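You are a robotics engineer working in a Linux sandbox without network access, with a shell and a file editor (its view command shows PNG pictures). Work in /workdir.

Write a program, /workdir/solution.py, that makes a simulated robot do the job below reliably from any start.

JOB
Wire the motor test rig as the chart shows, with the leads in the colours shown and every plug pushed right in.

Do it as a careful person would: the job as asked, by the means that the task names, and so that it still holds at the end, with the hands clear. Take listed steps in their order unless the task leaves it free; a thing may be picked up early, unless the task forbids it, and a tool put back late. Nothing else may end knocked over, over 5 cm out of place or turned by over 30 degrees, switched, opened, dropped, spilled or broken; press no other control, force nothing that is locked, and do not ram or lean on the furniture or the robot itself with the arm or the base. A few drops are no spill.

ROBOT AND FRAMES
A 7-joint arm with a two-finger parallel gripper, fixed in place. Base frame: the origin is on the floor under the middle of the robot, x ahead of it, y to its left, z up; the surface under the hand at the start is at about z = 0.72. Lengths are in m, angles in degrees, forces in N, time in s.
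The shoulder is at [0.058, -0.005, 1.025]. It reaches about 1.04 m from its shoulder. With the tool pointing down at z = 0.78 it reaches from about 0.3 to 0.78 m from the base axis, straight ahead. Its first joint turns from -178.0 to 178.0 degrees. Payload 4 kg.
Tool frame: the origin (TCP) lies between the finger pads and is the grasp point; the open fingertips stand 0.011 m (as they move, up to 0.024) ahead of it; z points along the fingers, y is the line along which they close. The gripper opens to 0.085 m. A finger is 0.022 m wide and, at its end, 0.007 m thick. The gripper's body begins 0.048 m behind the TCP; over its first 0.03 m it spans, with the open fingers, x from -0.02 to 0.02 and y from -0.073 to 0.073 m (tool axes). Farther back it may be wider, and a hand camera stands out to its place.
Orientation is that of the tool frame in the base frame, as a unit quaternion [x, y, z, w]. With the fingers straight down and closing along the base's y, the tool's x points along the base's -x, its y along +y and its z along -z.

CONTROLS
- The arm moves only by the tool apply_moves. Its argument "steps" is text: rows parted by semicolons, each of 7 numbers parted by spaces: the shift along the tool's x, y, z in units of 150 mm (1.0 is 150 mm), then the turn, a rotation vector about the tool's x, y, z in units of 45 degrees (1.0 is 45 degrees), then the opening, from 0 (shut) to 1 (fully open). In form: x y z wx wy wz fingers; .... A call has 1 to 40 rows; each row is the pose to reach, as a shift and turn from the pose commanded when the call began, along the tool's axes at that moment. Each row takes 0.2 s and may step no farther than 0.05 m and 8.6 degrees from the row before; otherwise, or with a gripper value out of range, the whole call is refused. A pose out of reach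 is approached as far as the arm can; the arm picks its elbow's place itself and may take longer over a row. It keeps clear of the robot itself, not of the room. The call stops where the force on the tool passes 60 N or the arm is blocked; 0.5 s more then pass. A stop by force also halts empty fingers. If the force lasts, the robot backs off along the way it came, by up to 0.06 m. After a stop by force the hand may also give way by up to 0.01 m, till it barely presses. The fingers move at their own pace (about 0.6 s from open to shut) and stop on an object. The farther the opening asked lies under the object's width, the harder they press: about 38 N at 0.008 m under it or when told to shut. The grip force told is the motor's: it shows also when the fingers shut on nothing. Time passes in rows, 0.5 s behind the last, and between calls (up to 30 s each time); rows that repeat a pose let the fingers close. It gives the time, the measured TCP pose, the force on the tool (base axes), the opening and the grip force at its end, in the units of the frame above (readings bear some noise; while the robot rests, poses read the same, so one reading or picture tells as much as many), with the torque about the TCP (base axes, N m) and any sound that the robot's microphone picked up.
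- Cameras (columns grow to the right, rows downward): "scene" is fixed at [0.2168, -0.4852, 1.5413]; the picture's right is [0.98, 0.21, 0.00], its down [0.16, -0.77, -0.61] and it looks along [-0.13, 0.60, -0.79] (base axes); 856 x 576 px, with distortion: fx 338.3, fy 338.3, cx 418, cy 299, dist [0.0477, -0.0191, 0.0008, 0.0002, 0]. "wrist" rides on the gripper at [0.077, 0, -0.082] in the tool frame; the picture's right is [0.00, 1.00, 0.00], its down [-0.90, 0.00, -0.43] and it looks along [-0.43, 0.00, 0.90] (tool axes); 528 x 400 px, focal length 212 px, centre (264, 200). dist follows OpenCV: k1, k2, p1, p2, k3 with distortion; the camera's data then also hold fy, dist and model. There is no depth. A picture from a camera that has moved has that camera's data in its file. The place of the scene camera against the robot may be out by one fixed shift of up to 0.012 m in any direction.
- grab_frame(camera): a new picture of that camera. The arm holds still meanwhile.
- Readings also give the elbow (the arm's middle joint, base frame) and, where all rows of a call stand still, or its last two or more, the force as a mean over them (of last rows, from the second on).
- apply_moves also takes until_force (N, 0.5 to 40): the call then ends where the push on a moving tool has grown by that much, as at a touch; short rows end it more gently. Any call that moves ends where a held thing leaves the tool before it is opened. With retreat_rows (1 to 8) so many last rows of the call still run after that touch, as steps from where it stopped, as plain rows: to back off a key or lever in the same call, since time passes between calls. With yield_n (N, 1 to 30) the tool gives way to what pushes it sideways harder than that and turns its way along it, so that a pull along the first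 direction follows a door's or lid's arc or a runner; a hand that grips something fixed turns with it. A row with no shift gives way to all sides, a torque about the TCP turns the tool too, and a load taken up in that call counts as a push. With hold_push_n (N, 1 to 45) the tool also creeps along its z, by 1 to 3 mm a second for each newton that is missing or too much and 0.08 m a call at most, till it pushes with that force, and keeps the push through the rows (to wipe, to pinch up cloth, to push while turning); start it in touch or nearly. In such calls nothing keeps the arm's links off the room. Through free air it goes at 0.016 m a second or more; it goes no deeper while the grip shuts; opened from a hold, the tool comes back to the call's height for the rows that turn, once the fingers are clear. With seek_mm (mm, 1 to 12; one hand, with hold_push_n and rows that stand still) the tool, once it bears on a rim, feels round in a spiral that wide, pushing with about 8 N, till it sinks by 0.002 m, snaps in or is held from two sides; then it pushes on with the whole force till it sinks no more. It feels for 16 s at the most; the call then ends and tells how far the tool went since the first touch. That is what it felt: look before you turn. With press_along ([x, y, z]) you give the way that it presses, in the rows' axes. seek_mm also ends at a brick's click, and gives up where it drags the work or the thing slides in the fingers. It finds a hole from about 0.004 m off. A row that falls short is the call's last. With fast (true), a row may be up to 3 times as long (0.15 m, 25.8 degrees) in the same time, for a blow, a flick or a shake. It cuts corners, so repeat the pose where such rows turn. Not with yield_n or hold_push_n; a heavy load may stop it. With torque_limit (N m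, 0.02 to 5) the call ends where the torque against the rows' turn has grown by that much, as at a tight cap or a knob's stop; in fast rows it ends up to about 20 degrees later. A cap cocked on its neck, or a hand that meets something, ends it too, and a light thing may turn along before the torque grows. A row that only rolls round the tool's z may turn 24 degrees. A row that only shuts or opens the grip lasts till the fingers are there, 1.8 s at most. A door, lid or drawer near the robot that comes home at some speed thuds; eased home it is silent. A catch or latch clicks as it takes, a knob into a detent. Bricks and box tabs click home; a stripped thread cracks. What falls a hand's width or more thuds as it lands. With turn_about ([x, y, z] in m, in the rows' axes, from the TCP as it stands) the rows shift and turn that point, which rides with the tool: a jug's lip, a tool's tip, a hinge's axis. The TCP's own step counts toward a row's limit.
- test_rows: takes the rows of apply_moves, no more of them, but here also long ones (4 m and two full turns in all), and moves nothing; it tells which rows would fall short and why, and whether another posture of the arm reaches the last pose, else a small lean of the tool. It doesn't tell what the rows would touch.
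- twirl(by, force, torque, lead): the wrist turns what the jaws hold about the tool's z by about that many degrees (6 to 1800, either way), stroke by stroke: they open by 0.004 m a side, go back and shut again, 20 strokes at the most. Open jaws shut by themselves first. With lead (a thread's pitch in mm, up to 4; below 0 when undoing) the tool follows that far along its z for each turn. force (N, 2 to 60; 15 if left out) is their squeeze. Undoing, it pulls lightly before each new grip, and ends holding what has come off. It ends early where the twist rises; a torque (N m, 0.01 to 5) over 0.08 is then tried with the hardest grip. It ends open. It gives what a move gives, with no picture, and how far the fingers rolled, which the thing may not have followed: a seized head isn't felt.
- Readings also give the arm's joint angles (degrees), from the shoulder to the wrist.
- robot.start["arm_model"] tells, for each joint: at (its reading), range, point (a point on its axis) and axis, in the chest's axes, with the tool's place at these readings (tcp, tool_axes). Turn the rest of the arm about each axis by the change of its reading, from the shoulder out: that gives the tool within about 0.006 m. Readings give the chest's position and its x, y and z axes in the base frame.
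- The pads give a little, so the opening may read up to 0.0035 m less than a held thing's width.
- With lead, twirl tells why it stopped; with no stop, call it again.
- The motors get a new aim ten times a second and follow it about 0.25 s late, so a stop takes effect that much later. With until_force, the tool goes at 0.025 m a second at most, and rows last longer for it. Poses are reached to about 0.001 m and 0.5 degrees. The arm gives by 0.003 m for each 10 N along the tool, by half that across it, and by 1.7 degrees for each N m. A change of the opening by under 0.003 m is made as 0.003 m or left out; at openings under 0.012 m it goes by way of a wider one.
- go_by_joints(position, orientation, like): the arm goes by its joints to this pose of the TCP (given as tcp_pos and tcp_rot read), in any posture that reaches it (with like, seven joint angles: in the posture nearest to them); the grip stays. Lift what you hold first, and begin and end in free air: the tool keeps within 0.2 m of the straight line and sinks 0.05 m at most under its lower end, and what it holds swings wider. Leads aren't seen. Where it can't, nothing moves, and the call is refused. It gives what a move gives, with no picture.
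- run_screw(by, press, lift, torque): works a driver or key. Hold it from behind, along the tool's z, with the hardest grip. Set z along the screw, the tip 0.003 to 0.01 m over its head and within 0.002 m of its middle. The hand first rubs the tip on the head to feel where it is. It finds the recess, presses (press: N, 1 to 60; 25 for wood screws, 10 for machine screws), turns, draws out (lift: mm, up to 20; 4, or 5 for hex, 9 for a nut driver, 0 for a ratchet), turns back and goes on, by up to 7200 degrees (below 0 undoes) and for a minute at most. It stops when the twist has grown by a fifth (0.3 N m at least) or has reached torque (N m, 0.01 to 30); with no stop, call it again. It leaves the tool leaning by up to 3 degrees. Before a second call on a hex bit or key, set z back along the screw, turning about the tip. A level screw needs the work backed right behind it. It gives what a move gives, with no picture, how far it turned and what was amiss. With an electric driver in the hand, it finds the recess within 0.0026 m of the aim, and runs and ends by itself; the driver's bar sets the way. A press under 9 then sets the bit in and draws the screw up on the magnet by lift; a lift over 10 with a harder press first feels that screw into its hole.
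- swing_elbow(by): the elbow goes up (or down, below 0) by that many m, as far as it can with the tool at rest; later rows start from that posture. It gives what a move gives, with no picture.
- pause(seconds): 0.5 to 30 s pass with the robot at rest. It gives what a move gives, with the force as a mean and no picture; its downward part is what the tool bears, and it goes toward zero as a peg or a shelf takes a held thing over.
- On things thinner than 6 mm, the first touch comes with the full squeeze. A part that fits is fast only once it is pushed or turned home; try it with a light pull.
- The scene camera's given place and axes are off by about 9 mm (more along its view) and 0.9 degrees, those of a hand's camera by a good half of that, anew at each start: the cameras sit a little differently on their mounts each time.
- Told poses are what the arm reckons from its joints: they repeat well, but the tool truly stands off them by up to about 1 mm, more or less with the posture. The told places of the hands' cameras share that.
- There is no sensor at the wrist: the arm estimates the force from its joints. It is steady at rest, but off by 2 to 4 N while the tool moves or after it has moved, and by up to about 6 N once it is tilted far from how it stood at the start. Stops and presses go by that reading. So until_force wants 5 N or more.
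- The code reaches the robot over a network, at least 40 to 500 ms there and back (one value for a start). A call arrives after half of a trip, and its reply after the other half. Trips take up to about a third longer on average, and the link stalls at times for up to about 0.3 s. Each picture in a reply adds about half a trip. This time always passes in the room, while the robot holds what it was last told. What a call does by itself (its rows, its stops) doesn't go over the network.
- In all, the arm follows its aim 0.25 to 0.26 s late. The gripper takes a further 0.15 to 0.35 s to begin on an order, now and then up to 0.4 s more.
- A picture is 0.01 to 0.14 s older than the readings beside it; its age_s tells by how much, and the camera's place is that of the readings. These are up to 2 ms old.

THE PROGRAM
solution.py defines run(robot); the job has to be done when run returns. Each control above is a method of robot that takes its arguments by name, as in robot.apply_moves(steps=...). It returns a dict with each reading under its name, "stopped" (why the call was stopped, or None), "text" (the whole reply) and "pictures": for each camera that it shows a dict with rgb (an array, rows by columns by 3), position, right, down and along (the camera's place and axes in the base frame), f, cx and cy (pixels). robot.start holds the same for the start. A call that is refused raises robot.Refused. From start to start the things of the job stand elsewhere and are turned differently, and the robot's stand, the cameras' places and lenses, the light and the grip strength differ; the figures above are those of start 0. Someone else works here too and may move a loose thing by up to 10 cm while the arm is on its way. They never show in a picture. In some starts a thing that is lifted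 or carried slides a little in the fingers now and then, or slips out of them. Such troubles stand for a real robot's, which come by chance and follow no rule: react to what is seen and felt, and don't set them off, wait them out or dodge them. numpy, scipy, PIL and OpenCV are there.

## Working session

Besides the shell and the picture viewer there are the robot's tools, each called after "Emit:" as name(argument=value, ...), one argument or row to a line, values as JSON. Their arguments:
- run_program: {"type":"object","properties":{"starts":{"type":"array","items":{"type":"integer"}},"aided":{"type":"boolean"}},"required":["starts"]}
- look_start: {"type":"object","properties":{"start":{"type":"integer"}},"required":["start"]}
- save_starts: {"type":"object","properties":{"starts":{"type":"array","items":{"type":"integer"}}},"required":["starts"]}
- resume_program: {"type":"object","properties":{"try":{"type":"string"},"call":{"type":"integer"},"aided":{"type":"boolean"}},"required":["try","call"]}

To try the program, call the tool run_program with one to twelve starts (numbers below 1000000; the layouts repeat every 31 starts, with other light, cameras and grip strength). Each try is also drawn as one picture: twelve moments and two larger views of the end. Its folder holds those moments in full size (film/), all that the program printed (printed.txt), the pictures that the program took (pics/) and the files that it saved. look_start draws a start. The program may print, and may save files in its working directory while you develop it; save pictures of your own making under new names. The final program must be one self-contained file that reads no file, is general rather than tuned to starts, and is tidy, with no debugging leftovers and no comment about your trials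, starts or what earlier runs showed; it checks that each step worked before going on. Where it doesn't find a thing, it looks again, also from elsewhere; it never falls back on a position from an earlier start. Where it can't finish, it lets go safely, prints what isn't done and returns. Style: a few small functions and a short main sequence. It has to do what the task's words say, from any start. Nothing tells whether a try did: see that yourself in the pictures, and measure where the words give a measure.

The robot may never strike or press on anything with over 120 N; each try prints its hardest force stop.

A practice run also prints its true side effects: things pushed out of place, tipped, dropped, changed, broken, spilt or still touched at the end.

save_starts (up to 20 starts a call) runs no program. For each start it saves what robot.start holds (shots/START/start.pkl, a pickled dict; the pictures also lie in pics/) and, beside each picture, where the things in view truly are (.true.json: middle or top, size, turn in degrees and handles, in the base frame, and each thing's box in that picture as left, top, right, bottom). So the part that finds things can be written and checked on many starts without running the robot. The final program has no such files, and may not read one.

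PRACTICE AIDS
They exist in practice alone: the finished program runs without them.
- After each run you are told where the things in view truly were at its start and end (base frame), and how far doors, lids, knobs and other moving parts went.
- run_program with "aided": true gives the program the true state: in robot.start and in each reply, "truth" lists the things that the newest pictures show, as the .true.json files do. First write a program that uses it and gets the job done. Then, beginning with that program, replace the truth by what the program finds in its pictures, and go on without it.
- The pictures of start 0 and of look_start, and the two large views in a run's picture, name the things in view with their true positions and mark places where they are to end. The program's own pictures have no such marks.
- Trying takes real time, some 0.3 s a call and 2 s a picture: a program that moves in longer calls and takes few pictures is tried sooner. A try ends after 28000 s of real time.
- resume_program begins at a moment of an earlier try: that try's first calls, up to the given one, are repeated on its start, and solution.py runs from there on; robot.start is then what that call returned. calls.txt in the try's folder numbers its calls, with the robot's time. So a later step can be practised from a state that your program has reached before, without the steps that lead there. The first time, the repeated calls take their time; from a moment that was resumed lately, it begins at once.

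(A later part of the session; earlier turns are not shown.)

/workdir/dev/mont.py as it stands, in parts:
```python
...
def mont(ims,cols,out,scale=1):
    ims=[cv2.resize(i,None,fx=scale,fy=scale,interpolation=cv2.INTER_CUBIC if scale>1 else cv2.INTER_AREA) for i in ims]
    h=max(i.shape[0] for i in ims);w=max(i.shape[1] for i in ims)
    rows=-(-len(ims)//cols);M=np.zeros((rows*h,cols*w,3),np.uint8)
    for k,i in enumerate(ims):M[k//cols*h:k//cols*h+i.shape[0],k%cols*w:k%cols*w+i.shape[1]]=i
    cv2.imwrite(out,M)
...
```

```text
go 17 t 37.6 err [  45.0678  -35.4748 -149.2   ] 133.61 F [2.0, -0.5, -0.5] w 0.0853 0.0 q [52.1, 80.9, 93.3, 57.4, -82.7, 117.5, -175.3] None [] real 0.5

start 8: the program ran to its end; ended at 36 s after 24 calls; force stops 0; side effects: none; picture: runs/007_start8/film.png
truly, at the start (base frame, m): red test lead middle [0.32, 0.459, 0.742]; red plug middle [0.391, 0.366, 0.746], turned 48.0 degrees; red plug middle [0.419, 0.397, 0.746], turned 47.0 degrees; black test lead middle [0.557, 0.142, 0.742]; black plug middle [0.458, 0.204, 0.746], turned 47.0 degrees; black plug middle [0.487, 0.235, 0.746], turned 48.0 degrees; yellow test lead middle [0.27, 0.404, 0.742]; yellow plug middle [0.341, 0.311, 0.746], turned 48.0 degrees; yellow plug middle [0.369, 0.342, 0.746], turned 47.0 degrees; green test lead middle [0.371, 0.513, 0.742]; green plug middle [0.441, 0.42, 0.746], turned 48.0 degrees; green plug middle [0.469, 0.451, 0.746], turned 47.0 degrees; blue test lead middle [0.607, 0.197, 0.742]; blue plug middle [0.508, 0.258, 0.746], turned 47.0 degrees; blue plug middle [0.537, 0.289, 0.746], turned 48.0 degrees
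truly, at the end (base frame, m): red test lead middle [0.32, 0.459, 0.742]; red plug middle [0.391, 0.366, 0.746], turned 48.0 degrees; red plug middle [0.419, 0.397, 0.746], turned 47.0 degrees; black test lead middle [0.557, 0.142, 0.742]; black plug middle [0.458, 0.204, 0.746], turned 47.0 degrees; black plug middle [0.487, 0.235, 0.746], turned 48.0 degrees; yellow test lead middle [0.27, 0.404, 0.742]; yellow plug middle [0.341, 0.311, 0.746], turned 48.0 degrees; yellow plug middle [0.369, 0.342, 0.746], turned 47.0 degrees; green test lead middle [0.371, 0.513, 0.742]; green plug middle [0.441, 0.42, 0.746], turned 48.0 degrees; green plug middle [0.469, 0.451, 0.746], turned 47.0 degrees; blue test lead middle [0.607, 0.197, 0.742]; blue plug middle [0.508, 0.258, 0.746], turned 47.0 degrees; blue plug middle [0.537, 0.289, 0.746], turned 48.0 degrees; test rig board middle [0.499, 0.366, 0.787], turned -42.0 degrees
go 3 t 1.4 err [-0.2 -0.4  0.4] 0.0 F [2.0, 1.2, -0.4] w 0.0852 0.0 q [-30.4, 30.1, -75.9, 68.3, 29.9, 101.8, 143.3] None [] real 0.7
time: 9.3
tcp_pos: [0.4151, 0.0656, 1.1698]
tcp_rot: [0.973, 0.077, 0.216, -0.016]
wrist_force: [-0.1, 0.2, 1.1]
wrist_torque: [-0.1, 0.33, 0.16]
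width: 0.0852
gripper_force: 0.0
joint angles: [-0.4, -11.5, -8.6, 98.9, -2.0, 67.4, 1.1]
elbow: [-0.025, -0.005, 1.437]
chest position: [-0.0, -0.0001, 1.0248]
chest axes: [[1.0, 0.0, 0.0], [0.0, 1.0, 0.0], [0.0, 0.0, 1.0]] 4.39749813079834
dict_keys(['stopped', 'text', 'taken', 'truth', 'pictures']) taken
go 8 t 12.0 err [-0.0156 -0.0302  0.6   ] 0.22 F [3.4, -1.6, -0.2] w 0.0852 0.1 q [14.5, 9.3, -23.7, 100.6, -9.4, 26.7, 17.7] None [] real 1.7
go 5 t 13.8 err [-0.634  -0.3879  0.3   ] 0.2 F [-0.1, 1.0, 1.4] w 0.0852 0.0 q [23.6, 19.6, -17.5, 98.8, 5.2, 47.4, 5.2] None [] real 1.4
go 6 t 15.9 err [-0.0122 -0.5395  1.1   ] 0.27 F [1.5, -1.3, 0.7] w 0.0852 0.1 q [77.9, 34.5, 21.1, 124.8, 13.6, -11.8, -30.5] None [] real 1.1
go 8 t 18.4 err [-0.1711  1.4722 -0.4   ] 0.31 F [-0.8, 1.6, 0.0] w 0.0852 0.0 q [2.0, 55.9, -58.3, 94.4, 40.7, 44.1, 33.8] None [] real 1.2
go 14 t 22.2 err [ 0.2261 -1.3509  0.3   ] 0.33 F [1.9, 1.5, 0.0] w 0.0852 0.1 q [44.5, 38.8, 3.0, 98.9, 26.2, 31.6, -71.2] None [] real 2.0
go 8 t 24.7 err [-0.142  0.082 -0.6  ] 0.15 F [1.5, 1.1, 0.4] w 0.0852 0.1 q [-12.9, 45.0, -36.3, 110.4, 60.3, 3.9, -19.9] None [] real 1.3
go 5 t 26.5 err [-0.4863 -0.0076  0.3   ] 0.19 F [0.7, 1.1, -1.2] w 0.0852 0.0 q [37.0, 35.0, 4.1, 128.7, 34.9, -15.7, -22.8] None [] real 0.9
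go 12 t 29.6 err [0.0014 0.8072 0.1   ] 0.28 F [1.0, 2.3, 1.9] w 0.0852 0.0 q [90.4, 50.3, 47.8, 91.2, -18.4, 54.1, -85.7] None [] real 1.6
go 23 t 34.6 err [-25.1649  21.9564  -1.2   ] 28.61 F [-1.9, 1.4, 1.4] w 0.0852 0.0 q [54.2, 80.9, 94.6, 71.5, -81.5, 117.4, -175.3] None [] real 2.7
go 15 t 35.6 err [  62.066   -44.2879 -150.1   ] 118.11 F [-1.2, 1.8, 0.7] w 0.0852 0.0 q [54.3, 80.7, 94.5, 71.8, -81.4, 117.4, -175.7] None [] real 1.1

start 9: the program crashed; ended at 2 s after 3 calls; force stops 0; side effects: none; picture: runs/007_start9/film.png
truly, at the start (base frame, m): red test lead middle [0.304, 0.474, 0.742]; red plug middle [0.375, 0.381, 0.746], turned 48.0 degrees; red plug middle [0.403, 0.412, 0.746], turned 48.0 degrees; black test lead middle [0.542, 0.158, 0.742]; black plug middle [0.443, 0.22, 0.746], turned 48.0 degrees; black plug middle [0.471, 0.251, 0.746], turned 48.0 degrees; yellow test lead middle [0.254, 0.419, 0.742]; yellow plug middle [0.325, 0.326, 0.746], turned 48.0 degrees; yellow plug middle [0.353, 0.358, 0.746], turned 48.0 degrees; green test lead middle [0.353, 0.529, 0.742]; green plug middle [0.424, 0.436, 0.746], turned 48.0 degrees; green plug middle [0.452, 0.467, 0.746], turned 48.0 degrees; blue test lead middle [0.592, 0.214, 0.742]; blue plug middle [0.493, 0.275, 0.746], turned 48.0 degrees; blue plug middle [0.521, 0.306, 0.746], turned 48.0 degrees
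truly, at the end (base frame, m): red test lead middle [0.304, 0.474, 0.742]; red plug middle [0.375, 0.381, 0.746], turned 48.0 degrees; red plug middle [0.403, 0.412, 0.746], turned 48.0 degrees; black test lead middle [0.542, 0.158, 0.742]; black plug middle [0.443, 0.22, 0.746], turned 48.0 degrees; black plug middle [0.471, 0.251, 0.746], turned 48.0 degrees; yellow test lead middle [0.254, 0.419, 0.742]; yellow plug middle [0.325, 0.326, 0.746], turned 48.0 degrees; yellow plug middle [0.353, 0.358, 0.746], turned 48.0 degrees; green test lead middle [0.353, 0.529, 0.742]; green plug middle [0.424, 0.436, 0.746], turned 48.0 degrees; green plug middle [0.452, 0.467, 0.746], turned 48.0 degrees; blue test lead middle [0.592, 0.214, 0.742]; blue plug middle [0.493, 0.275, 0.746], turned 48.0 degrees; blue plug middle [0.521, 0.306, 0.746], turned 48.0 degrees
go 3 t 1.9 err [-0.3 -0.1  0.4] 0.16 F [-1.5, 1.2, 1.2] w 0.0852 0.0 q [90.2, 19.9, -0.3, 62.9, 0.2, 97.0, 89.5] None [] real 0.9
Traceback (most recent call last):
  File "solution.py", line 46, in run
    a.take(robot.go_by_joints(position=p.tolist(),orientation=Rot.from_matrix(R).as_quat().tolist(),like=[float(np.degrees(az)),0,0,90,0,60,0]))
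           ~~~~~~~~~~~~~~~~~~^^^^^^^^^^^^^^^^^^^^^^^^^^^^^^^^^^^^^^^^^^^^^^^^^^^^^^^^^^^^^^^^^^^^^^^^^^^^^^^^^^^^^^^^^^^^^^^^^^^^^^^^^^^^^^^^^^
Refused: it found no way there; nothing moved

start 15: the program ran to its end; ended at 40 s after 24 calls; force stops 0; side effects: none; picture: runs/007_start15/film.png
truly, at the start (base frame, m): red test lead middle [0.404, 0.381, 0.742]; red plug middle [0.47, 0.285, 0.746], turned 45.0 degrees; red plug middle [0.5, 0.315, 0.746], turned 45.0 degrees; black test lead middle [0.626, 0.054, 0.742]; black plug middle [0.53, 0.121, 0.746], turned 45.0 degrees; black plug middle [0.56, 0.15, 0.746], turned 45.0 degrees; yellow test lead middle [0.351, 0.329, 0.742]; yellow plug middle [0.418, 0.233, 0.746], turned 45.0 degrees; yellow plug middle [0.447, 0.263, 0.746], turned 45.0 degrees; green test lead middle [0.456, 0.434, 0.742]; green plug middle [0.522, 0.338, 0.746], turned 45.0 degrees; green plug middle [0.552, 0.367, 0.746], turned 45.0 degrees; blue test lead middle [0.678, 0.107, 0.742]; blue plug middle [0.582, 0.173, 0.746], turned 45.0 degrees; blue plug middle [0.612, 0.203, 0.746], turned 45.0 degrees; test rig board middle [0.578, 0.281, 0.787], turned -45.0 degrees
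truly, at the end (base frame, m): red test lead middle [0.404, 0.381, 0.742]; red plug middle [0.47, 0.285, 0.746], turned 45.0 degrees; red plug middle [0.5, 0.315, 0.746], turned 45.0 degrees; black test lead middle [0.626, 0.054, 0.742]; black plug middle [0.53, 0.121, 0.746], turned 45.0 degrees; black plug middle [0.56, 0.15, 0.746], turned 45.0 degrees; yellow test lead middle [0.351, 0.329, 0.742]; yellow plug middle [0.418, 0.233, 0.746], turned 45.0 degrees; yellow plug middle [0.447, 0.263, 0.746], turned 45.0 degrees; green test lead middle [0.456, 0.434, 0.742]; green plug middle [0.522, 0.338, 0.746], turned 45.0 degrees; green plug middle [0.552, 0.367, 0.746], turned 45.0 degrees; blue test lead middle [0.678, 0.107, 0.742]; blue plug middle [0.582, 0.173, 0.746], turned 45.0 degrees; blue plug middle [0.612, 0.203, 0.746], turned 45.0 degrees; test rig board middle [0.578, 0.281, 0.787], turned -45.0 degrees
go 3 t 1.4 err [-0.6 -0.4 -0.5] 0.16 F [-0.1, -1.6, 0.4] w 0.0852 0.2 q [35.8, 14.1, -8.9, 71.4, 2.1, 94.6, 135.6] None [] real 0.8
time: 9.3
tcp_pos: [0.3339, 0.2551, 1.17]
tcp_rot: [0.925, 0.312, 0.205, -0.068]
wrist_force: [-0.1, -2.9, -0.1]
wrist_torque: [0.18, 0.04, 0.3]
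width: 0.0852
gripper_force: 0.0
joint angles: [35.0, -9.4, -8.4, 97.3, 1.5, 67.2, -6.7]
elbow: [0.006, -0.044, 1.4399]
chest position: [-0.0001, -0.0001, 1.0247]
chest axes: [[1.0, 0.0, 0.0], [0.0, 1.0, 0.0], [0.0, 0.0, 1.0]] 4.139398813247681
dict_keys(['stopped', 'text', 'taken', 'truth', 'pictures']) taken
go 7 t 12.4 err [-0.8777  1.8497  0.9   ] 0.19 F [-2.1, -2.3, -0.5] w 0.0852 0.0 q [23.7, 11.6, 5.6, 96.7, -35.7, 35.0, 49.5] None [] real 1.5
go 5 t 14.9 err [ 0.2908 -0.1818 -0.9   ] 0.29 F [-2.2, -1.4, 0.5] w 0.0852 0.0 q [30.5, 21.7, 11.6, 94.9, -13.8, 50.8, 32.5] None [] real 1.2
go 6 t 16.9 err [0.3858 0.1969 0.2   ] 0.47 F [-2.3, -2.5, 1.1] w 0.0852 0.0 q [37.1, 33.7, -11.1, 126.3, -22.7, -15.6, 24.0] None [] real 1.0
go 8 t 19.3 err [ 0.3908  0.0076 -0.1   ] 0.24 F [-0.3, -0.6, 1.3] w 0.0852 0.1 q [-0.5, 49.7, -38.6, 88.8, 13.2, 43.7, 65.6] None [] real 1.2
go 14 t 23.6 err [-1.0199 -0.5818 -0.4   ] 0.36 F [-0.3, -2.3, -0.1] w 0.0852 0.1 q [45.1, 41.7, 24.7, 96.8, -8.0, 28.0, -32.0] None [] real 2.4
go 8 t 26.0 err [ 0.2695  0.2132 -0.1   ] 0.1 F [-2.4, -2.1, 0.8] w 0.0852 0.0 q [-23.8, 50.4, -38.6, 98.7, 14.4, 13.1, 35.0] None [] real 1.2
go 5 t 27.9 err [-0.8381 -0.3107  0.8   ] 0.35 F [-1.0, -2.7, 1.4] w 0.0852 0.1 q [0.7, 39.3, -22.5, 122.2, 6.7, -5.6, 23.0] None [] real 0.9
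go 12 t 31.0 err [ 0.2015 -0.8346 -0.1   ] 0.27 F [-0.6, -1.5, 0.4] w 0.0852 0.0 q [86.4, 56.6, 65.1, 95.9, -36.6, 54.4, -60.2] None [] real 1.4
go 23 t 36.4 err [-0.362   0.9289 -0.8   ] 0.44 F [-0.5, -1.9, 0.6] w 0.0852 0.0 q [-1.5, 57.2, -19.8, 61.6, -0.3, 74.1, 123.9] None [] real 2.5
go 12 t 39.5 err [ 0.4908 -0.2818 -0.4   ] 0.14 F [0.4, -2.1, 1.3] w 0.0852 0.0 q [25.0, 21.7, 3.7, 94.4, -9.3, 50.6, 28.5] None [] real 1.5

start 17: the program ran to its end; ended at 35 s after 24 calls; force stops 0; side effects: none; picture: runs/007_start17/film.png
truly, at the start (base frame, m): red test lead middle [0.393, 0.382, 0.742]; red plug middle [0.464, 0.29, 0.746], turned 48.0 degrees; red plug middle [0.492, 0.321, 0.746], turned 48.0 degrees; black test lead middle [0.633, 0.067, 0.742]; black plug middle [0.533, 0.128, 0.746], turned 48.0 degrees; black plug middle [0.561, 0.16, 0.746], turned 48.0 degrees; yellow test lead middle [0.343, 0.327, 0.742]; yellow plug middle [0.415, 0.235, 0.746], turned 48.0 degrees; yellow plug middle [0.443, 0.266, 0.746], turned 48.0 degrees; green test lead middle [0.442, 0.437, 0.742]; green plug middle [0.514, 0.345, 0.746], turned 48.0 degrees; green plug middle [0.542, 0.376, 0.746], turned 48.0 degrees; blue test lead middle [0.682, 0.123, 0.742]; blue plug middle [0.583, 0.183, 0.746], turned 48.0 degrees; blue plug middle [0.611, 0.215, 0.746], turned 48.0 degrees
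truly, at the end (base frame, m): red test lead middle [0.393, 0.382, 0.742]; red plug middle [0.464, 0.29, 0.746], turned 48.0 degrees; red plug middle [0.492, 0.321, 0.746], turned 48.0 degrees; black test lead middle [0.633, 0.067, 0.742]; black plug middle [0.533, 0.128, 0.746], turned 48.0 degrees; black plug middle [0.561, 0.16, 0.746], turned 48.0 degrees; yellow test lead middle [0.343, 0.327, 0.742]; yellow plug middle [0.415, 0.235, 0.746], turned 48.0 degrees; yellow plug middle [0.443, 0.266, 0.746], turned 48.0 degrees; green test lead middle [0.442, 0.437, 0.742]; green plug middle [0.514, 0.345, 0.746], turned 48.0 degrees; green plug middle [0.542, 0.376, 0.746], turned 48.0 degrees; blue test lead middle [0.682, 0.123, 0.742]; blue plug middle [0.583, 0.183, 0.746], turned 48.0 degrees; blue plug middle [0.611, 0.215, 0.746], turned 48.0 degrees; test rig board middle [0.572, 0.291, 0.787], turned -42.0 degrees
go 3 t 1.3 err [0.  0.4 0.5] 0.11 F [0.6, -2.0, -0.2] w 0.085 0.1 q [120.7, -36.0, 77.5, 79.1, 36.8, 106.0, 145.6] None [] real 0.7
time: 9.2
tcp_pos: [0.4189, -0.0283, 1.1705]
tcp_rot: [0.976, -0.032, 0.215, 0.007]
wrist_force: [-0.4, 1.9, 0.7]
wrist_torque: [-0.05, -0.03, -0.21]
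width: 0.085
gripper_force: 0.1
joint angles: [-11.3, -11.4, -4.4, 98.8, -2.4, 67.9, 3.6]
elbow: [-0.023, 0.0109, 1.4369]
chest position: [-0.0001, -0.0001, 1.0247]
chest axes: [[1.0, 0.0, 0.0], [0.0, 1.0, 0.0], [0.0, 0.0, 1.0]] 3.9209251403808594
dict_keys(['stopped', 'text', 'taken', 'truth', 'pictures']) taken
go 9 t 11.8 err [0.2721 0.9479 0.4   ] 0.34 F [-2.0, 0.6, 1.8] w 0.085 0.0 q [4.4, 13.3, -18.8, 95.5, -26.6, 33.4, 44.3] None [] real 1.3
go 5 t 13.6 err [ 0.1126 -0.0096 -0.2   ] 0.36 F [-1.7, 0.2, 1.4] w 0.085 0.0 q [16.2, 22.4, -9.0, 93.7, -3.7, 50.4, 25.9] None [] real 0.9
go 6 t 15.5 err [ 0.1504 -0.674  -0.1   ] 0.15 F [-2.4, 3.7, 2.8] w 0.085 0.0 q [38.7, 33.2, -8.4, 127.8, -9.0, -16.0, 13.2] None [] real 1.2
go 8 t 17.9 err [ 0.3014 -0.124  -0.8   ] 0.26 F [-1.6, 1.6, 0.8] w 0.085 0.0 q [-3.7, 53.6, -48.0, 88.1, 24.4, 46.8, 58.6] None [] real 1.2
go 14 t 21.4 err [-0.3018  1.0016  0.8   ] 0.39 F [-0.8, -0.7, -0.2] w 0.085 0.1 q [40.0, 40.6, 15.2, 96.1, 4.3, 27.9, -40.4] None [] real 2.1
go 8 t 23.9 err [-0.1805 -0.9271 -0.8   ] 0.38 F [-2.6, 2.2, 1.9] w 0.085 0.0 q [-25.0, 53.1, -43.5, 96.5, 26.2, 16.5, 27.0] None [] real 1.2
go 5 t 25.6 err [-0.0949 -0.1793  0.6   ] 0.42 F [-1.7, 0.8, 1.1] w 0.085 0.0 q [0.5, 39.8, -22.8, 121.6, 18.8, -5.4, 13.6] None [] real 0.8
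go 12 t 28.7 err [0.5536 0.542  0.1   ] 0.11 F [-0.1, 0.9, 0.9] w 0.085 0.0 q [85.1, 52.6, 58.7, 97.0, -30.3, 50.1, -63.2] None [] real 1.4
go 23 t 33.8 err [-26.2135  22.0782  -1.2   ] 27.56 F [-0.7, 0.4, -0.1] w 0.085 0.0 q [40.1, 81.1, 93.3, 57.8, -82.6, 117.5, -175.6] None [] real 2.5
go 15 t 34.7 err [  60.9126  -45.2096 -149.4   ] 117.03 F [-0.2, 0.3, -0.3] w 0.085 0.1 q [40.2, 80.9, 93.3, 58.5, -82.3, 117.5, -175.6] None [] real 0.4

start 20: the program ran to its end; ended at 40 s after 24 calls; force stops 0; side effects: none; picture: runs/007_start20/film.png
truly, at the start (base frame, m): red test lead middle [0.285, 0.417, 0.742]; red plug middle [0.356, 0.324, 0.746], turned 47.0 degrees; red plug middle [0.384, 0.355, 0.746], turned 47.0 degrees; black test lead middle [0.521, 0.1, 0.742]; black plug middle [0.423, 0.162, 0.746], turned 47.0 degrees; black plug middle [0.451, 0.193, 0.746], turned 47.0 degrees; yellow test lead middle [0.235, 0.363, 0.742]; yellow plug middle [0.306, 0.27, 0.746], turned 47.0 degrees; yellow plug middle [0.334, 0.301, 0.746], turned 47.0 degrees; green test lead middle [0.336, 0.472, 0.742]; green plug middle [0.406, 0.379, 0.746], turned 47.0 degrees; green plug middle [0.434, 0.41, 0.746], turned 47.0 degrees; blue test lead middle [0.571, 0.155, 0.742]; blue plug middle [0.473, 0.217, 0.746], turned 47.0 degrees; blue plug middle [0.501, 0.247, 0.746], turned 47.0 degrees
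truly, at the end (base frame, m): red test lead middle [0.285, 0.417, 0.742]; red plug middle [0.356, 0.324, 0.746], turned 47.0 degrees; red plug middle [0.384, 0.355, 0.746], turned 47.0 degrees; black test lead middle [0.521, 0.1, 0.742]; black plug middle [0.423, 0.162, 0.746], turned 47.0 degrees; black plug middle [0.451, 0.193, 0.746], turned 47.0 degrees; yellow test lead middle [0.235, 0.363, 0.742]; yellow plug middle [0.306, 0.27, 0.746], turned 47.0 degrees; yellow plug middle [0.334, 0.301, 0.746], turned 47.0 degrees; green test lead middle [0.336, 0.472, 0.742]; green plug middle [0.406, 0.379, 0.746], turned 47.0 degrees; green plug middle [0.434, 0.41, 0.746], turned 47.0 degrees; blue test lead middle [0.571, 0.155, 0.742]; blue plug middle [0.473, 0.217, 0.746], turned 47.0 degrees; blue plug middle [0.501, 0.247, 0.746], turned 47.0 degrees; test rig board middle [0.464, 0.324, 0.787], turned -43.0 degrees
go 2 t 1.3 err [-0.7 -0.1  0.6] 0.0 F [-0.5, 1.0, -0.1] w 0.0851 0.2 q [49.7, 30.8, 95.1, 75.7, -31.8, 104.8, -142.8] None [] real 0.9
time: 9.4
tcp_pos: [0.4197, -0.018, 1.1704]
tcp_rot: [0.976, -0.019, 0.217, 0.006]
wrist_force: [-1.3, 1.6, 0.4]
wrist_torque: [-0.22, -0.11, -0.17]
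width: 0.0851
gripper_force: 0.1
joint angles: [-10.1, -11.6, -5.0, 99.0, -2.2, 67.4, 3.1]
elbow: [-0.0251, 0.0101, 1.4372]
chest position: [-0.0, 0.0001, 1.0248]
chest axes: [[1.0, 0.0, 0.0], [0.0, 1.0, 0.0], [0.0, 0.0, 1.0]] 4.261923313140869
dict_keys(['stopped', 'text', 'taken', 'truth', 'pictures']) taken
go 9 t 12.8 err [ 0.9844 -0.0302  0.8   ] 0.36 F [0.6, 0.0, 2.1] w 0.0851 0.0 q [12.4, 1.8, -19.9, 108.3, -23.0, 28.0, 31.7] None [] real 1.7
go 5 t 15.3 err [0.466  0.0121 0.1   ] 0.35 F [1.0, 0.0, 0.9] w 0.0851 0.0 q [20.5, 13.0, -17.4, 107.8, 2.0, 44.8, 9.4] None [] real 1.3
go 6 t 17.6 err [-0.9122  0.4605  0.    ] 0.3 F [-0.6, 1.3, 1.6] w 0.0851 0.1 q [84.1, 32.3, 25.6, 134.4, 10.3, -17.9, -29.1] None [] real 1.3
go 8 t 20.5 err [ 0.3289 -0.9278  0.2   ] 0.45 F [2.7, 1.1, 1.4] w 0.0851 0.1 q [-7.8, 60.1, -71.4, 105.3, 56.5, 47.4, 19.1] None [] real 1.4
go 14 t 24.1 err [-0.3739  0.8491 -0.9   ] 0.39 F [-1.4, 2.1, 0.0] w 0.0851 0.0 q [25.6, 36.9, -23.5, 109.0, 55.9, 36.0, -96.8] None [] real 1.9
go 8 t 26.9 err [ 0.558 -0.418  0.2  ] 0.08 F [0.4, -0.7, 0.4] w 0.0851 0.1 q [-20.2, 42.5, -37.9, 118.3, 135.7, 1.6, -91.5] None [] real 1.4
go 5 t 28.6 err [-1.0863  0.6924  0.8   ] 0.24 F [0.3, 1.3, 0.0] w 0.0851 0.1 q [-4.6, 45.8, -50.8, 136.8, 131.1, 31.7, -108.5] None [] real 1.0
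go 12 t 31.7 err [ 0.3014  0.2072 -0.1   ] 0.25 F [-0.5, 2.2, -0.4] w 0.0851 0.1 q [34.8, 49.1, -49.5, 100.0, 57.3, 70.7, -151.7] None [] real 1.6
go 23 t 37.3 err [ 0.6351 -0.1436 -0.4   ] 0.47 F [1.8, 1.8, -0.4] w 0.0851 0.0 q [-20.9, 80.6, -91.5, 85.0, 61.4, 86.2, 73.6] None [] real 2.8
go 12 t 40.4 err [-0.334   0.2121 -0.4   ] 0.42 F [1.8, 1.1, 0.6] w 0.0851 0.1 q [-18.5, 38.5, -85.8, 106.7, 49.3, 61.9, -35.0] None [] real 1.8

start 22: the program ran to its end; ended at 39 s after 24 calls; force stops 0; side effects: none; picture: runs/007_start22/film.png
truly, at the start (base frame, m): red test lead middle [0.325, 0.31, 0.742]; red plug middle [0.393, 0.215, 0.746], turned 46.0 degrees; red plug middle [0.422, 0.245, 0.746], turned 46.0 degrees; black test lead middle [0.551, -0.015, 0.742]; black plug middle [0.455, 0.051, 0.746], turned 46.0 degrees; black plug middle [0.484, 0.081, 0.746], turned 46.0 degrees; yellow test lead middle [0.274, 0.257, 0.742]; yellow plug middle [0.341, 0.162, 0.746], turned 46.0 degrees; yellow plug middle [0.37, 0.192, 0.746], turned 46.0 degrees; green test lead middle [0.377, 0.363, 0.742]; green plug middle [0.444, 0.268, 0.746], turned 46.0 degrees; green plug middle [0.474, 0.298, 0.746], turned 46.0 degrees; blue test lead middle [0.603, 0.039, 0.742]; blue plug middle [0.506, 0.104, 0.746], turned 46.0 degrees; blue plug middle [0.536, 0.134, 0.746], turned 46.0 degrees; test rig board middle [0.501, 0.211, 0.787], turned -44.0 degrees
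truly, at the end (base frame, m): red test lead middle [0.325, 0.31, 0.742]; red plug middle [0.393, 0.215, 0.746], turned 46.0 degrees; red plug middle [0.422, 0.245, 0.746], turned 46.0 degrees; black test lead middle [0.551, -0.015, 0.742]; black plug middle [0.455, 0.051, 0.746], turned 46.0 degrees; black plug middle [0.484, 0.081, 0.746], turned 46.0 degrees; yellow test lead middle [0.274, 0.257, 0.742]; yellow plug middle [0.341, 0.162, 0.746], turned 46.0 degrees; yellow plug middle [0.37, 0.192, 0.746], turned 46.0 degrees; green test lead middle [0.377, 0.363, 0.742]; green plug middle [0.444, 0.268, 0.746], turned 46.0 degrees; green plug middle [0.474, 0.298, 0.746], turned 46.0 degrees; blue test lead middle [0.603, 0.039, 0.742]; blue plug middle [0.506, 0.104, 0.746], turned 46.0 degrees; blue plug middle [0.536, 0.134, 0.746], turned 46.0 degrees; test rig board middle [0.501, 0.211, 0.787], turned -44.0 degrees
go 2 t 1.2 err [-0.3 -0.7  0.2] 0.16 F [0.4, -0.6, -0.8] w 0.0853 0.1 q [48.1, 30.4, 94.3, 75.7, -31.3, 104.1, -141.7] None [] real 0.6
time: 9.3
tcp_pos: [0.4188, -0.0288, 1.1699]
tcp_rot: [0.976, -0.034, 0.216, 0.005]
wrist_force: [0.2, -0.7, -1.2]
wrist_torque: [0.12, -0.05, -0.06]
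width: 0.0853
gripper_force: 0.0
joint angles: [-9.9, -11.6, -3.1, 99.1, -2.2, 67.5, 3.1]
elbow: [-0.025, 0.0089, 1.437]
chest position: [-0.0002, 0.0001, 1.0247]
chest axes: [[1.0, 0.0, 0.0], [0.0, 1.0, 0.0], [0.0, 0.0, 1.0]] 3.9778032302856445
dict_keys(['stopped', 'text', 'taken', 'truth', 'pictures']) taken
go 7 t 12.0 err [ 0.6257 -0.2002 -1.    ] 0.6 F [-0.5, 0.2, -0.2] w 0.0853 0.0 q [9.6, -0.3, -1.3, 110.4, -40.3, 37.7, 60.3] None [] real 1.3
go 5 t 13.8 err [-0.7401  0.5956  0.2   ] 0.39 F [0.2, -0.5, 0.7] w 0.0853 0.1 q [14.5, 9.9, -1.7, 111.1, -10.2, 46.3, 35.7] None [] real 1.2
go 6 t 16.1 err [-0.4742  0.6871  0.    ] 0.5 F [-0.6, 1.0, 1.2] w 0.0853 0.1 q [27.8, 31.0, -24.6, 144.9, -24.3, -31.5, 24.9] None [] real 1.2
go 8 t 18.6 err [ 0.7484 -0.2106 -0.2   ] 0.59 F [-0.5, 0.6, 0.1] w 0.0853 0.1 q [-14.5, 44.8, -47.8, 108.2, 20.5, 35.6, 62.2] None [] real 1.2
go 14 t 22.4 err [-0.7464  0.0071  1.    ] 0.8 F [0.0, -0.6, -0.5] w 0.0853 0.0 q [44.8, 32.8, 25.9, 116.7, -8.9, 16.1, -26.3] None [] real 2.0
go 8 t 25.6 err [ 0.2434  0.4074 -1.8   ] 0.41 F [-0.6, -0.1, 1.4] w 0.0853 0.1 q [-40.7, 49.1, -47.3, 111.8, 27.5, 10.5, 31.0] None [] real 1.6
go 5 t 28.1 err [-0.1483 -1.7549  0.5   ] 0.17 F [-0.8, -0.6, 0.5] w 0.0853 0.1 q [-11.4, 35.8, -24.8, 138.5, 16.0, -16.0, 23.4] None [] real 1.2
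go 12 t 31.6 err [0.3124 0.3367 0.4   ] 0.23 F [-0.1, -2.2, -0.6] w 0.0853 0.0 q [98.2, 53.8, 74.7, 116.8, -44.4, 47.9, -47.7] None [] real 1.6
go 23 t 38.0 err [-0.1762  1.4557 -0.9   ] 0.46 F [0.4, 0.2, 1.0] w 0.0853 0.0 q [37.5, 80.7, 96.2, 84.5, -79.5, 117.2, -175.7] None [] real 2.9
go 12 t 39.2 err [  84.2599  -69.0044 -150.3   ] 89.93 F [0.2, 0.0, 0.8] w 0.0853 0.1 q [37.6, 80.6, 96.3, 85.2, -79.5, 117.0, -175.4] None [] real 0.6

start 25: the program ran to its end; ended at 41 s after 24 calls; force stops 0; side effects: none; picture: runs/007_start25/film.png
truly, at the start (base frame, m): red test lead middle [0.42, 0.36, 0.742]; red plug middle [0.485, 0.264, 0.746], turned 45.0 degrees; red plug middle [0.515, 0.293, 0.746], turned 44.0 degrees; black test lead middle [0.639, 0.031, 0.742]; black plug middle [0.544, 0.099, 0.746], turned 44.0 degrees; black plug middle [0.574, 0.128, 0.746], turned 45.0 degrees; yellow test lead middle [0.367, 0.309, 0.742]; yellow plug middle [0.433, 0.212, 0.746], turned 45.0 degrees; yellow plug middle [0.463, 0.242, 0.746], turned 44.0 degrees; green test lead middle [0.473, 0.412, 0.742]; green plug middle [0.538, 0.316, 0.746], turned 45.0 degrees; green plug middle [0.568, 0.345, 0.746], turned 44.0 degrees; blue test lead middle [0.692, 0.084, 0.742]; blue plug middle [0.597, 0.151, 0.746], turned 44.0 degrees; blue plug middle [0.627, 0.18, 0.746], turned 45.0 degrees; test rig board middle [0.593, 0.258, 0.787], turned -46.0 degrees
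truly, at the end (base frame, m): red test lead middle [0.42, 0.36, 0.742]; red plug middle [0.485, 0.264, 0.746], turned 45.0 degrees; red plug middle [0.515, 0.293, 0.746], turned 44.0 degrees; black test lead middle [0.639, 0.031, 0.742]; black plug middle [0.544, 0.099, 0.746], turned 44.0 degrees; black plug middle [0.574, 0.128, 0.746], turned 45.0 degrees; yellow test lead middle [0.367, 0.309, 0.742]; yellow plug middle [0.433, 0.212, 0.746], turned 45.0 degrees; yellow plug middle [0.463, 0.242, 0.746], turned 44.0 degrees; green test lead middle [0.473, 0.412, 0.742]; green plug middle [0.538, 0.316, 0.746], turned 45.0 degrees; green plug middle [0.568, 0.345, 0.746], turned 44.0 degrees; blue test lead middle [0.692, 0.084, 0.742]; blue plug middle [0.597, 0.151, 0.746], turned 44.0 degrees; blue plug middle [0.627, 0.18, 0.746], turned 45.0 degrees; test rig board middle [0.593, 0.258, 0.787], turned -46.0 degrees
go 3 t 1.4 err [ 0.  -0.6  0.1] 0.16 F [1.1, 0.4, 0.0] w 0.0853 0.1 q [-41.2, 25.0, -73.1, 72.6, 24.1, 98.7, 153.7] None [] real 0.7
time: 9.9
tcp_pos: [0.4192, 0.02, 1.1702]
tcp_rot: [0.976, 0.023, 0.217, -0.006]
wrist_force: [1.3, 1.4, 4.6]
wrist_torque: [-0.36, 0.43, -0.08]
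width: 0.0853
gripper_force: 0.1
joint angles: [-4.3, -11.7, -5.5, 99.1, -1.9, 67.4, 1.8]
elbow: [-0.0259, 0.001, 1.437]
chest position: [-0.0002, 0.0, 1.0249]
chest axes: [[1.0, 0.0, 0.0], [0.0, 1.0, 0.0], [0.0, 0.0, 1.0]] 3.6341917514801025
dict_keys(['stopped', 'text', 'taken', 'truth', 'pictures']) taken
go 8 t 13.0 err [-0.3436  0.7871 -0.9   ] 0.46 F [1.9, -0.2, 3.1] w 0.0853 0.1 q [3.7, 13.6, -14.9, 94.7, -28.2, 34.6, 45.9] None [] real 1.1
go 5 t 14.9 err [0.3455 0.7319 0.    ] 0.63 F [0.7, 1.2, 3.3] w 0.0853 0.0 q [14.7, 22.5, -5.8, 93.4, -5.9, 50.3, 28.0] None [] real 0.8
go 6 t 17.0 err [ 0.1823 -1.1243 -0.9   ] 0.61 F [2.8, -0.5, 4.1] w 0.0853 0.1 q [34.2, 33.5, -9.5, 127.1, -13.2, -15.3, 17.8] None [] real 1.4
go 8 t 20.2 err [-0.2822  1.1232 -0.9   ] 0.22 F [1.9, 0.2, 2.4] w 0.0853 0.0 q [-6.1, 52.7, -45.1, 87.7, 20.7, 45.9, 61.8] None [] real 1.5
go 14 t 24.7 err [ 0.8368 -0.2404 -0.2   ] 0.56 F [1.5, 1.5, 1.9] w 0.0853 0.0 q [36.7, 41.3, 16.8, 94.8, 0.5, 28.9, -35.9] None [] real 2.0
go 8 t 28.0 err [-1.2332 -0.0206 -0.3   ] 0.25 F [3.3, -0.3, 2.3] w 0.0853 0.0 q [-27.5, 52.5, -41.9, 96.2, 21.9, 15.9, 30.7] None [] real 1.5
go 5 t 30.9 err [ 1.9691 -0.45    0.9   ] 0.17 F [3.3, 1.5, 2.9] w 0.0853 0.1 q [-3.4, 40.1, -23.3, 120.6, 14.9, -4.4, 18.0] None [] real 1.2
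go 12 t 34.2 err [-1.079   0.6538  0.5   ] 0.26 F [3.7, 0.1, 0.9] w 0.0853 0.0 q [81.8, 53.1, 59.8, 97.1, -31.5, 50.3, -62.0] None [] real 1.6
go 23 t 39.4 err [-25.0773  24.3738  -1.4   ] 29.15 F [-1.2, -0.7, 3.0] w 0.0853 0.0 q [35.9, 81.0, 92.7, 55.6, -82.1, 117.4, -175.5] None [] real 2.5
go 15 t 40.5 err [  58.2455  -47.2681 -149.6   ] 118.31 F [0.4, 0.1, 2.5] w 0.0853 0.0 q [36.3, 80.7, 92.7, 57.1, -82.1, 117.0, -175.4] None [] real 0.5

start 28: the program crashed; ended at 1 s after 3 calls; force stops 0; side effects: none; picture: runs/007_start28/film.png
truly, at the start (base frame, m): red test lead middle [0.317, 0.399, 0.742]; red plug middle [0.381, 0.301, 0.746], turned 43.0 degrees; red plug middle [0.411, 0.329, 0.746], turned 43.0 degrees; black test lead middle [0.53, 0.065, 0.742]; black plug middle [0.436, 0.134, 0.746], turned 43.0 degrees; black plug middle [0.466, 0.163, 0.746], turned 43.0 degrees; yellow test lead middle [0.263, 0.348, 0.742]; yellow plug middle [0.327, 0.25, 0.746], turned 43.0 degrees; yellow plug middle [0.357, 0.279, 0.746], turned 43.0 degrees; green test lead middle [0.371, 0.449, 0.742]; green plug middle [0.435, 0.351, 0.746], turned 43.0 degrees; green plug middle [0.465, 0.38, 0.746], turned 43.0 degrees; blue test lead middle [0.583, 0.116, 0.742]; blue plug middle [0.49, 0.185, 0.746], turned 43.0 degrees; blue plug middle [0.52, 0.213, 0.746], turned 43.0 degrees
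truly, at the end (base frame, m): red test lead middle [0.317, 0.399, 0.742]; red plug middle [0.381, 0.301, 0.746], turned 43.0 degrees; red plug middle [0.411, 0.329, 0.746], turned 43.0 degrees; black test lead middle [0.53, 0.065, 0.742]; black plug middle [0.436, 0.134, 0.746], turned 43.0 degrees; black plug middle [0.466, 0.163, 0.746], turned 43.0 degrees; yellow test lead middle [0.263, 0.348, 0.742]; yellow plug middle [0.327, 0.25, 0.746], turned 43.0 degrees; yellow plug middle [0.357, 0.279, 0.746], turned 43.0 degrees; green test lead middle [0.371, 0.449, 0.742]; green plug middle [0.435, 0.351, 0.746], turned 43.0 degrees; green plug middle [0.465, 0.38, 0.746], turned 43.0 degrees; blue test lead middle [0.583, 0.116, 0.742]; blue plug middle [0.49, 0.185, 0.746], turned 43.0 degrees; blue plug middle [0.52, 0.213, 0.746], turned 43.0 degrees
go 1 t 1.1 err [0.  0.  0.1] 0.11 F [-0.8, -0.3, -2.0] w 0.0851 0.1 q [85.4, 12.9, 4.4, 72.6, -1.1, 94.5, 98.8] None [] real 0.5
Traceback (most recent call last):
  File "solution.py", line 46, in run
    a.take(robot.go_by_joints(position=p.tolist(),orientation=Rot.from_matrix(R).as_quat().tolist(),like=[float(np.degrees(az)),0,0,90,0,60,0]))
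           ~~~~~~~~~~~~~~~~~~^^^^^^^^^^^^^^^^^^^^^^^^^^^^^^^^^^^^^^^^^^^^^^^^^^^^^^^^^^^^^^^^^^^^^^^^^^^^^^^^^^^^^^^^^^^^^^^^^^^^^^^^^^^^^^^^^^
Refused: it found no way there; nothing moved

start 30: the program ran to its end; ended at 38 s after 24 calls; force stops 0; side effects: none; picture: runs/007_start30/film.png
truly, at the start (base frame, m): red test lead middle [0.296, 0.355, 0.742]; red plug middle [0.359, 0.257, 0.746], turned 43.0 degrees; red plug middle [0.39, 0.286, 0.746], turned 43.0 degrees; black test lead middle [0.508, 0.021, 0.742]; black plug middle [0.414, 0.09, 0.746], turned 43.0 degrees; black plug middle [0.445, 0.119, 0.746], turned 43.0 degrees; yellow test lead middle [0.242, 0.304, 0.742]; yellow plug middle [0.305, 0.206, 0.746], turned 43.0 degrees; yellow plug middle [0.336, 0.235, 0.746], turned 43.0 degrees; green test lead middle [0.35, 0.405, 0.742]; green plug middle [0.413, 0.308, 0.746], turned 43.0 degrees; green plug middle [0.443, 0.336, 0.746], turned 43.0 degrees; blue test lead middle [0.562, 0.072, 0.742]; blue plug middle [0.468, 0.141, 0.746], turned 43.0 degrees; blue plug middle [0.499, 0.17, 0.746], turned 43.0 degrees
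truly, at the end (base frame, m): red test lead middle [0.296, 0.355, 0.742]; red plug middle [0.359, 0.257, 0.746], turned 43.0 degrees; red plug middle [0.39, 0.286, 0.746], turned 43.0 degrees; black test lead middle [0.508, 0.021, 0.742]; black plug middle [0.414, 0.09, 0.746], turned 43.0 degrees; black plug middle [0.445, 0.119, 0.746], turned 43.0 degrees; yellow test lead middle [0.242, 0.304, 0.742]; yellow plug middle [0.305, 0.206, 0.746], turned 43.0 degrees; yellow plug middle [0.336, 0.235, 0.746], turned 43.0 degrees; green test lead middle [0.35, 0.405, 0.742]; green plug middle [0.413, 0.308, 0.746], turned 43.0 degrees; green plug middle [0.443, 0.336, 0.746], turned 43.0 degrees; blue test lead middle [0.562, 0.072, 0.742]; blue plug middle [0.468, 0.141, 0.746], turned 43.0 degrees; blue plug middle [0.499, 0.17, 0.746], turned 43.0 degrees; test rig board middle [0.467, 0.249, 0.787], turned -47.0 degrees
go 3 t 1.4 err [0.2 0.5 0.2] 0.26 F [1.8, 1.7, -0.6] w 0.0851 0.1 q [17.3, 13.4, 42.3, 74.9, -9.0, 94.9, -156.6] None [] real 0.7
time: 10.2
tcp_pos: [0.411, -0.0873, 1.1701]
tcp_rot: [0.971, -0.101, 0.215, 0.022]
wrist_force: [2.6, 1.3, 0.6]
wrist_torque: [-0.23, 0.49, -0.11]
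width: 0.0851
gripper_force: 0.0
joint angles: [-11.6, -11.5, 3.0, 99.1, -0.7, 67.4, 2.9]
elbow: [-0.0229, 0.012, 1.4368]
chest position: [0.0001, -0.0001, 1.0246]
chest axes: [[1.0, 0.0, 0.0], [0.0, 1.0, 0.0], [0.0, 0.0, 1.0]] 4.157604694366455
dict_keys(['stopped', 'text', 'taken', 'truth', 'pictures']) taken
go 9 t 13.2 err [ 0.0786  0.3105 -0.5   ] 0.17 F [-0.2, -2.2, 1.7] w 0.0851 0.0 q [16.5, -3.8, -4.7, 113.7, -31.4, 31.1, 43.6] None [] real 1.5
go 5 t 15.0 err [-0.3902 -1.234  -0.1   ] 0.34 F [-0.2, -0.7, 0.0] w 0.0851 0.1 q [18.6, 7.4, -7.6, 114.3, -4.8, 43.9, 20.4] None [] real 1.1
go 6 t 17.2 err [0.1411 1.5538 0.8   ] 0.48 F [1.2, -0.1, -0.6] w 0.0851 0.0 q [71.3, 28.9, 15.2, 142.6, -5.4, -24.3, -11.7] None [] real 1.2
go 8 t 19.9 err [0.6    0.0868 0.1   ] 0.21 F [-0.6, 1.0, 0.2] w 0.0851 0.1 q [-14.8, 49.6, -60.8, 112.4, 42.2, 36.0, 32.9] None [] real 1.3
go 14 t 23.5 err [-1.3694 -0.2242  0.6   ] 0.17 F [2.2, 0.7, -0.2] w 0.0851 0.0 q [45.9, 30.9, 16.2, 118.1, 18.6, 18.4, -61.7] None [] real 1.8
go 8 t 26.2 err [ 0.5052  0.2365 -0.7   ] 0.08 F [1.8, 1.6, 2.4] w 0.0851 0.2 q [-24.7, 38.2, -27.1, 122.0, 84.8, -9.7, -37.2] None [] real 1.4
go 5 t 28.2 err [-0.9113  0.3229  1.    ] 0.16 F [2.6, 0.6, 1.5] w 0.0851 0.1 q [22.6, 31.9, 4.2, 144.6, 30.6, -27.8, -7.5] None [] real 1.0
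go 12 t 31.4 err [ 0.5572  0.0411 -0.3   ] 0.26 F [2.2, 1.0, -1.3] w 0.0851 0.0 q [101.3, 50.8, 67.4, 112.4, -35.0, 49.0, -66.1] None [] real 1.6
go 23 t 37.0 err [ 0.4046 -0.823   0.    ] 0.3 F [-0.6, 2.3, 2.5] w 0.0851 0.1 q [44.5, 80.8, 98.1, 94.0, -78.8, 117.5, -175.4] None [] real 3.0
go 12 t 38.0 err [  82.3098  -73.834  -149.9   ] 90.23 F [0.8, 2.3, 1.8] w 0.0851 0.0 q [44.6, 80.7, 98.1, 94.3, -78.6, 117.4, -175.2] None [] real 0.5
```

```bash
cd /workdir; python - <<'E'
import pickle,cv2,numpy as np,sys
sys.path.insert(0,'dev');from mont import mont
ims=[]
for s in (2,4,6,8,15,17,20,22,25,30):
    o,B,S=pickle.load(open(f'runs/007_start{s}/shots.pkl','rb'))
    for k in (2,3): ims.append(S[k]['rgb'][:300,:,::-1].copy())
mont(ims,4,'v/a.png',.9)
E
```

```text
(no output)
```

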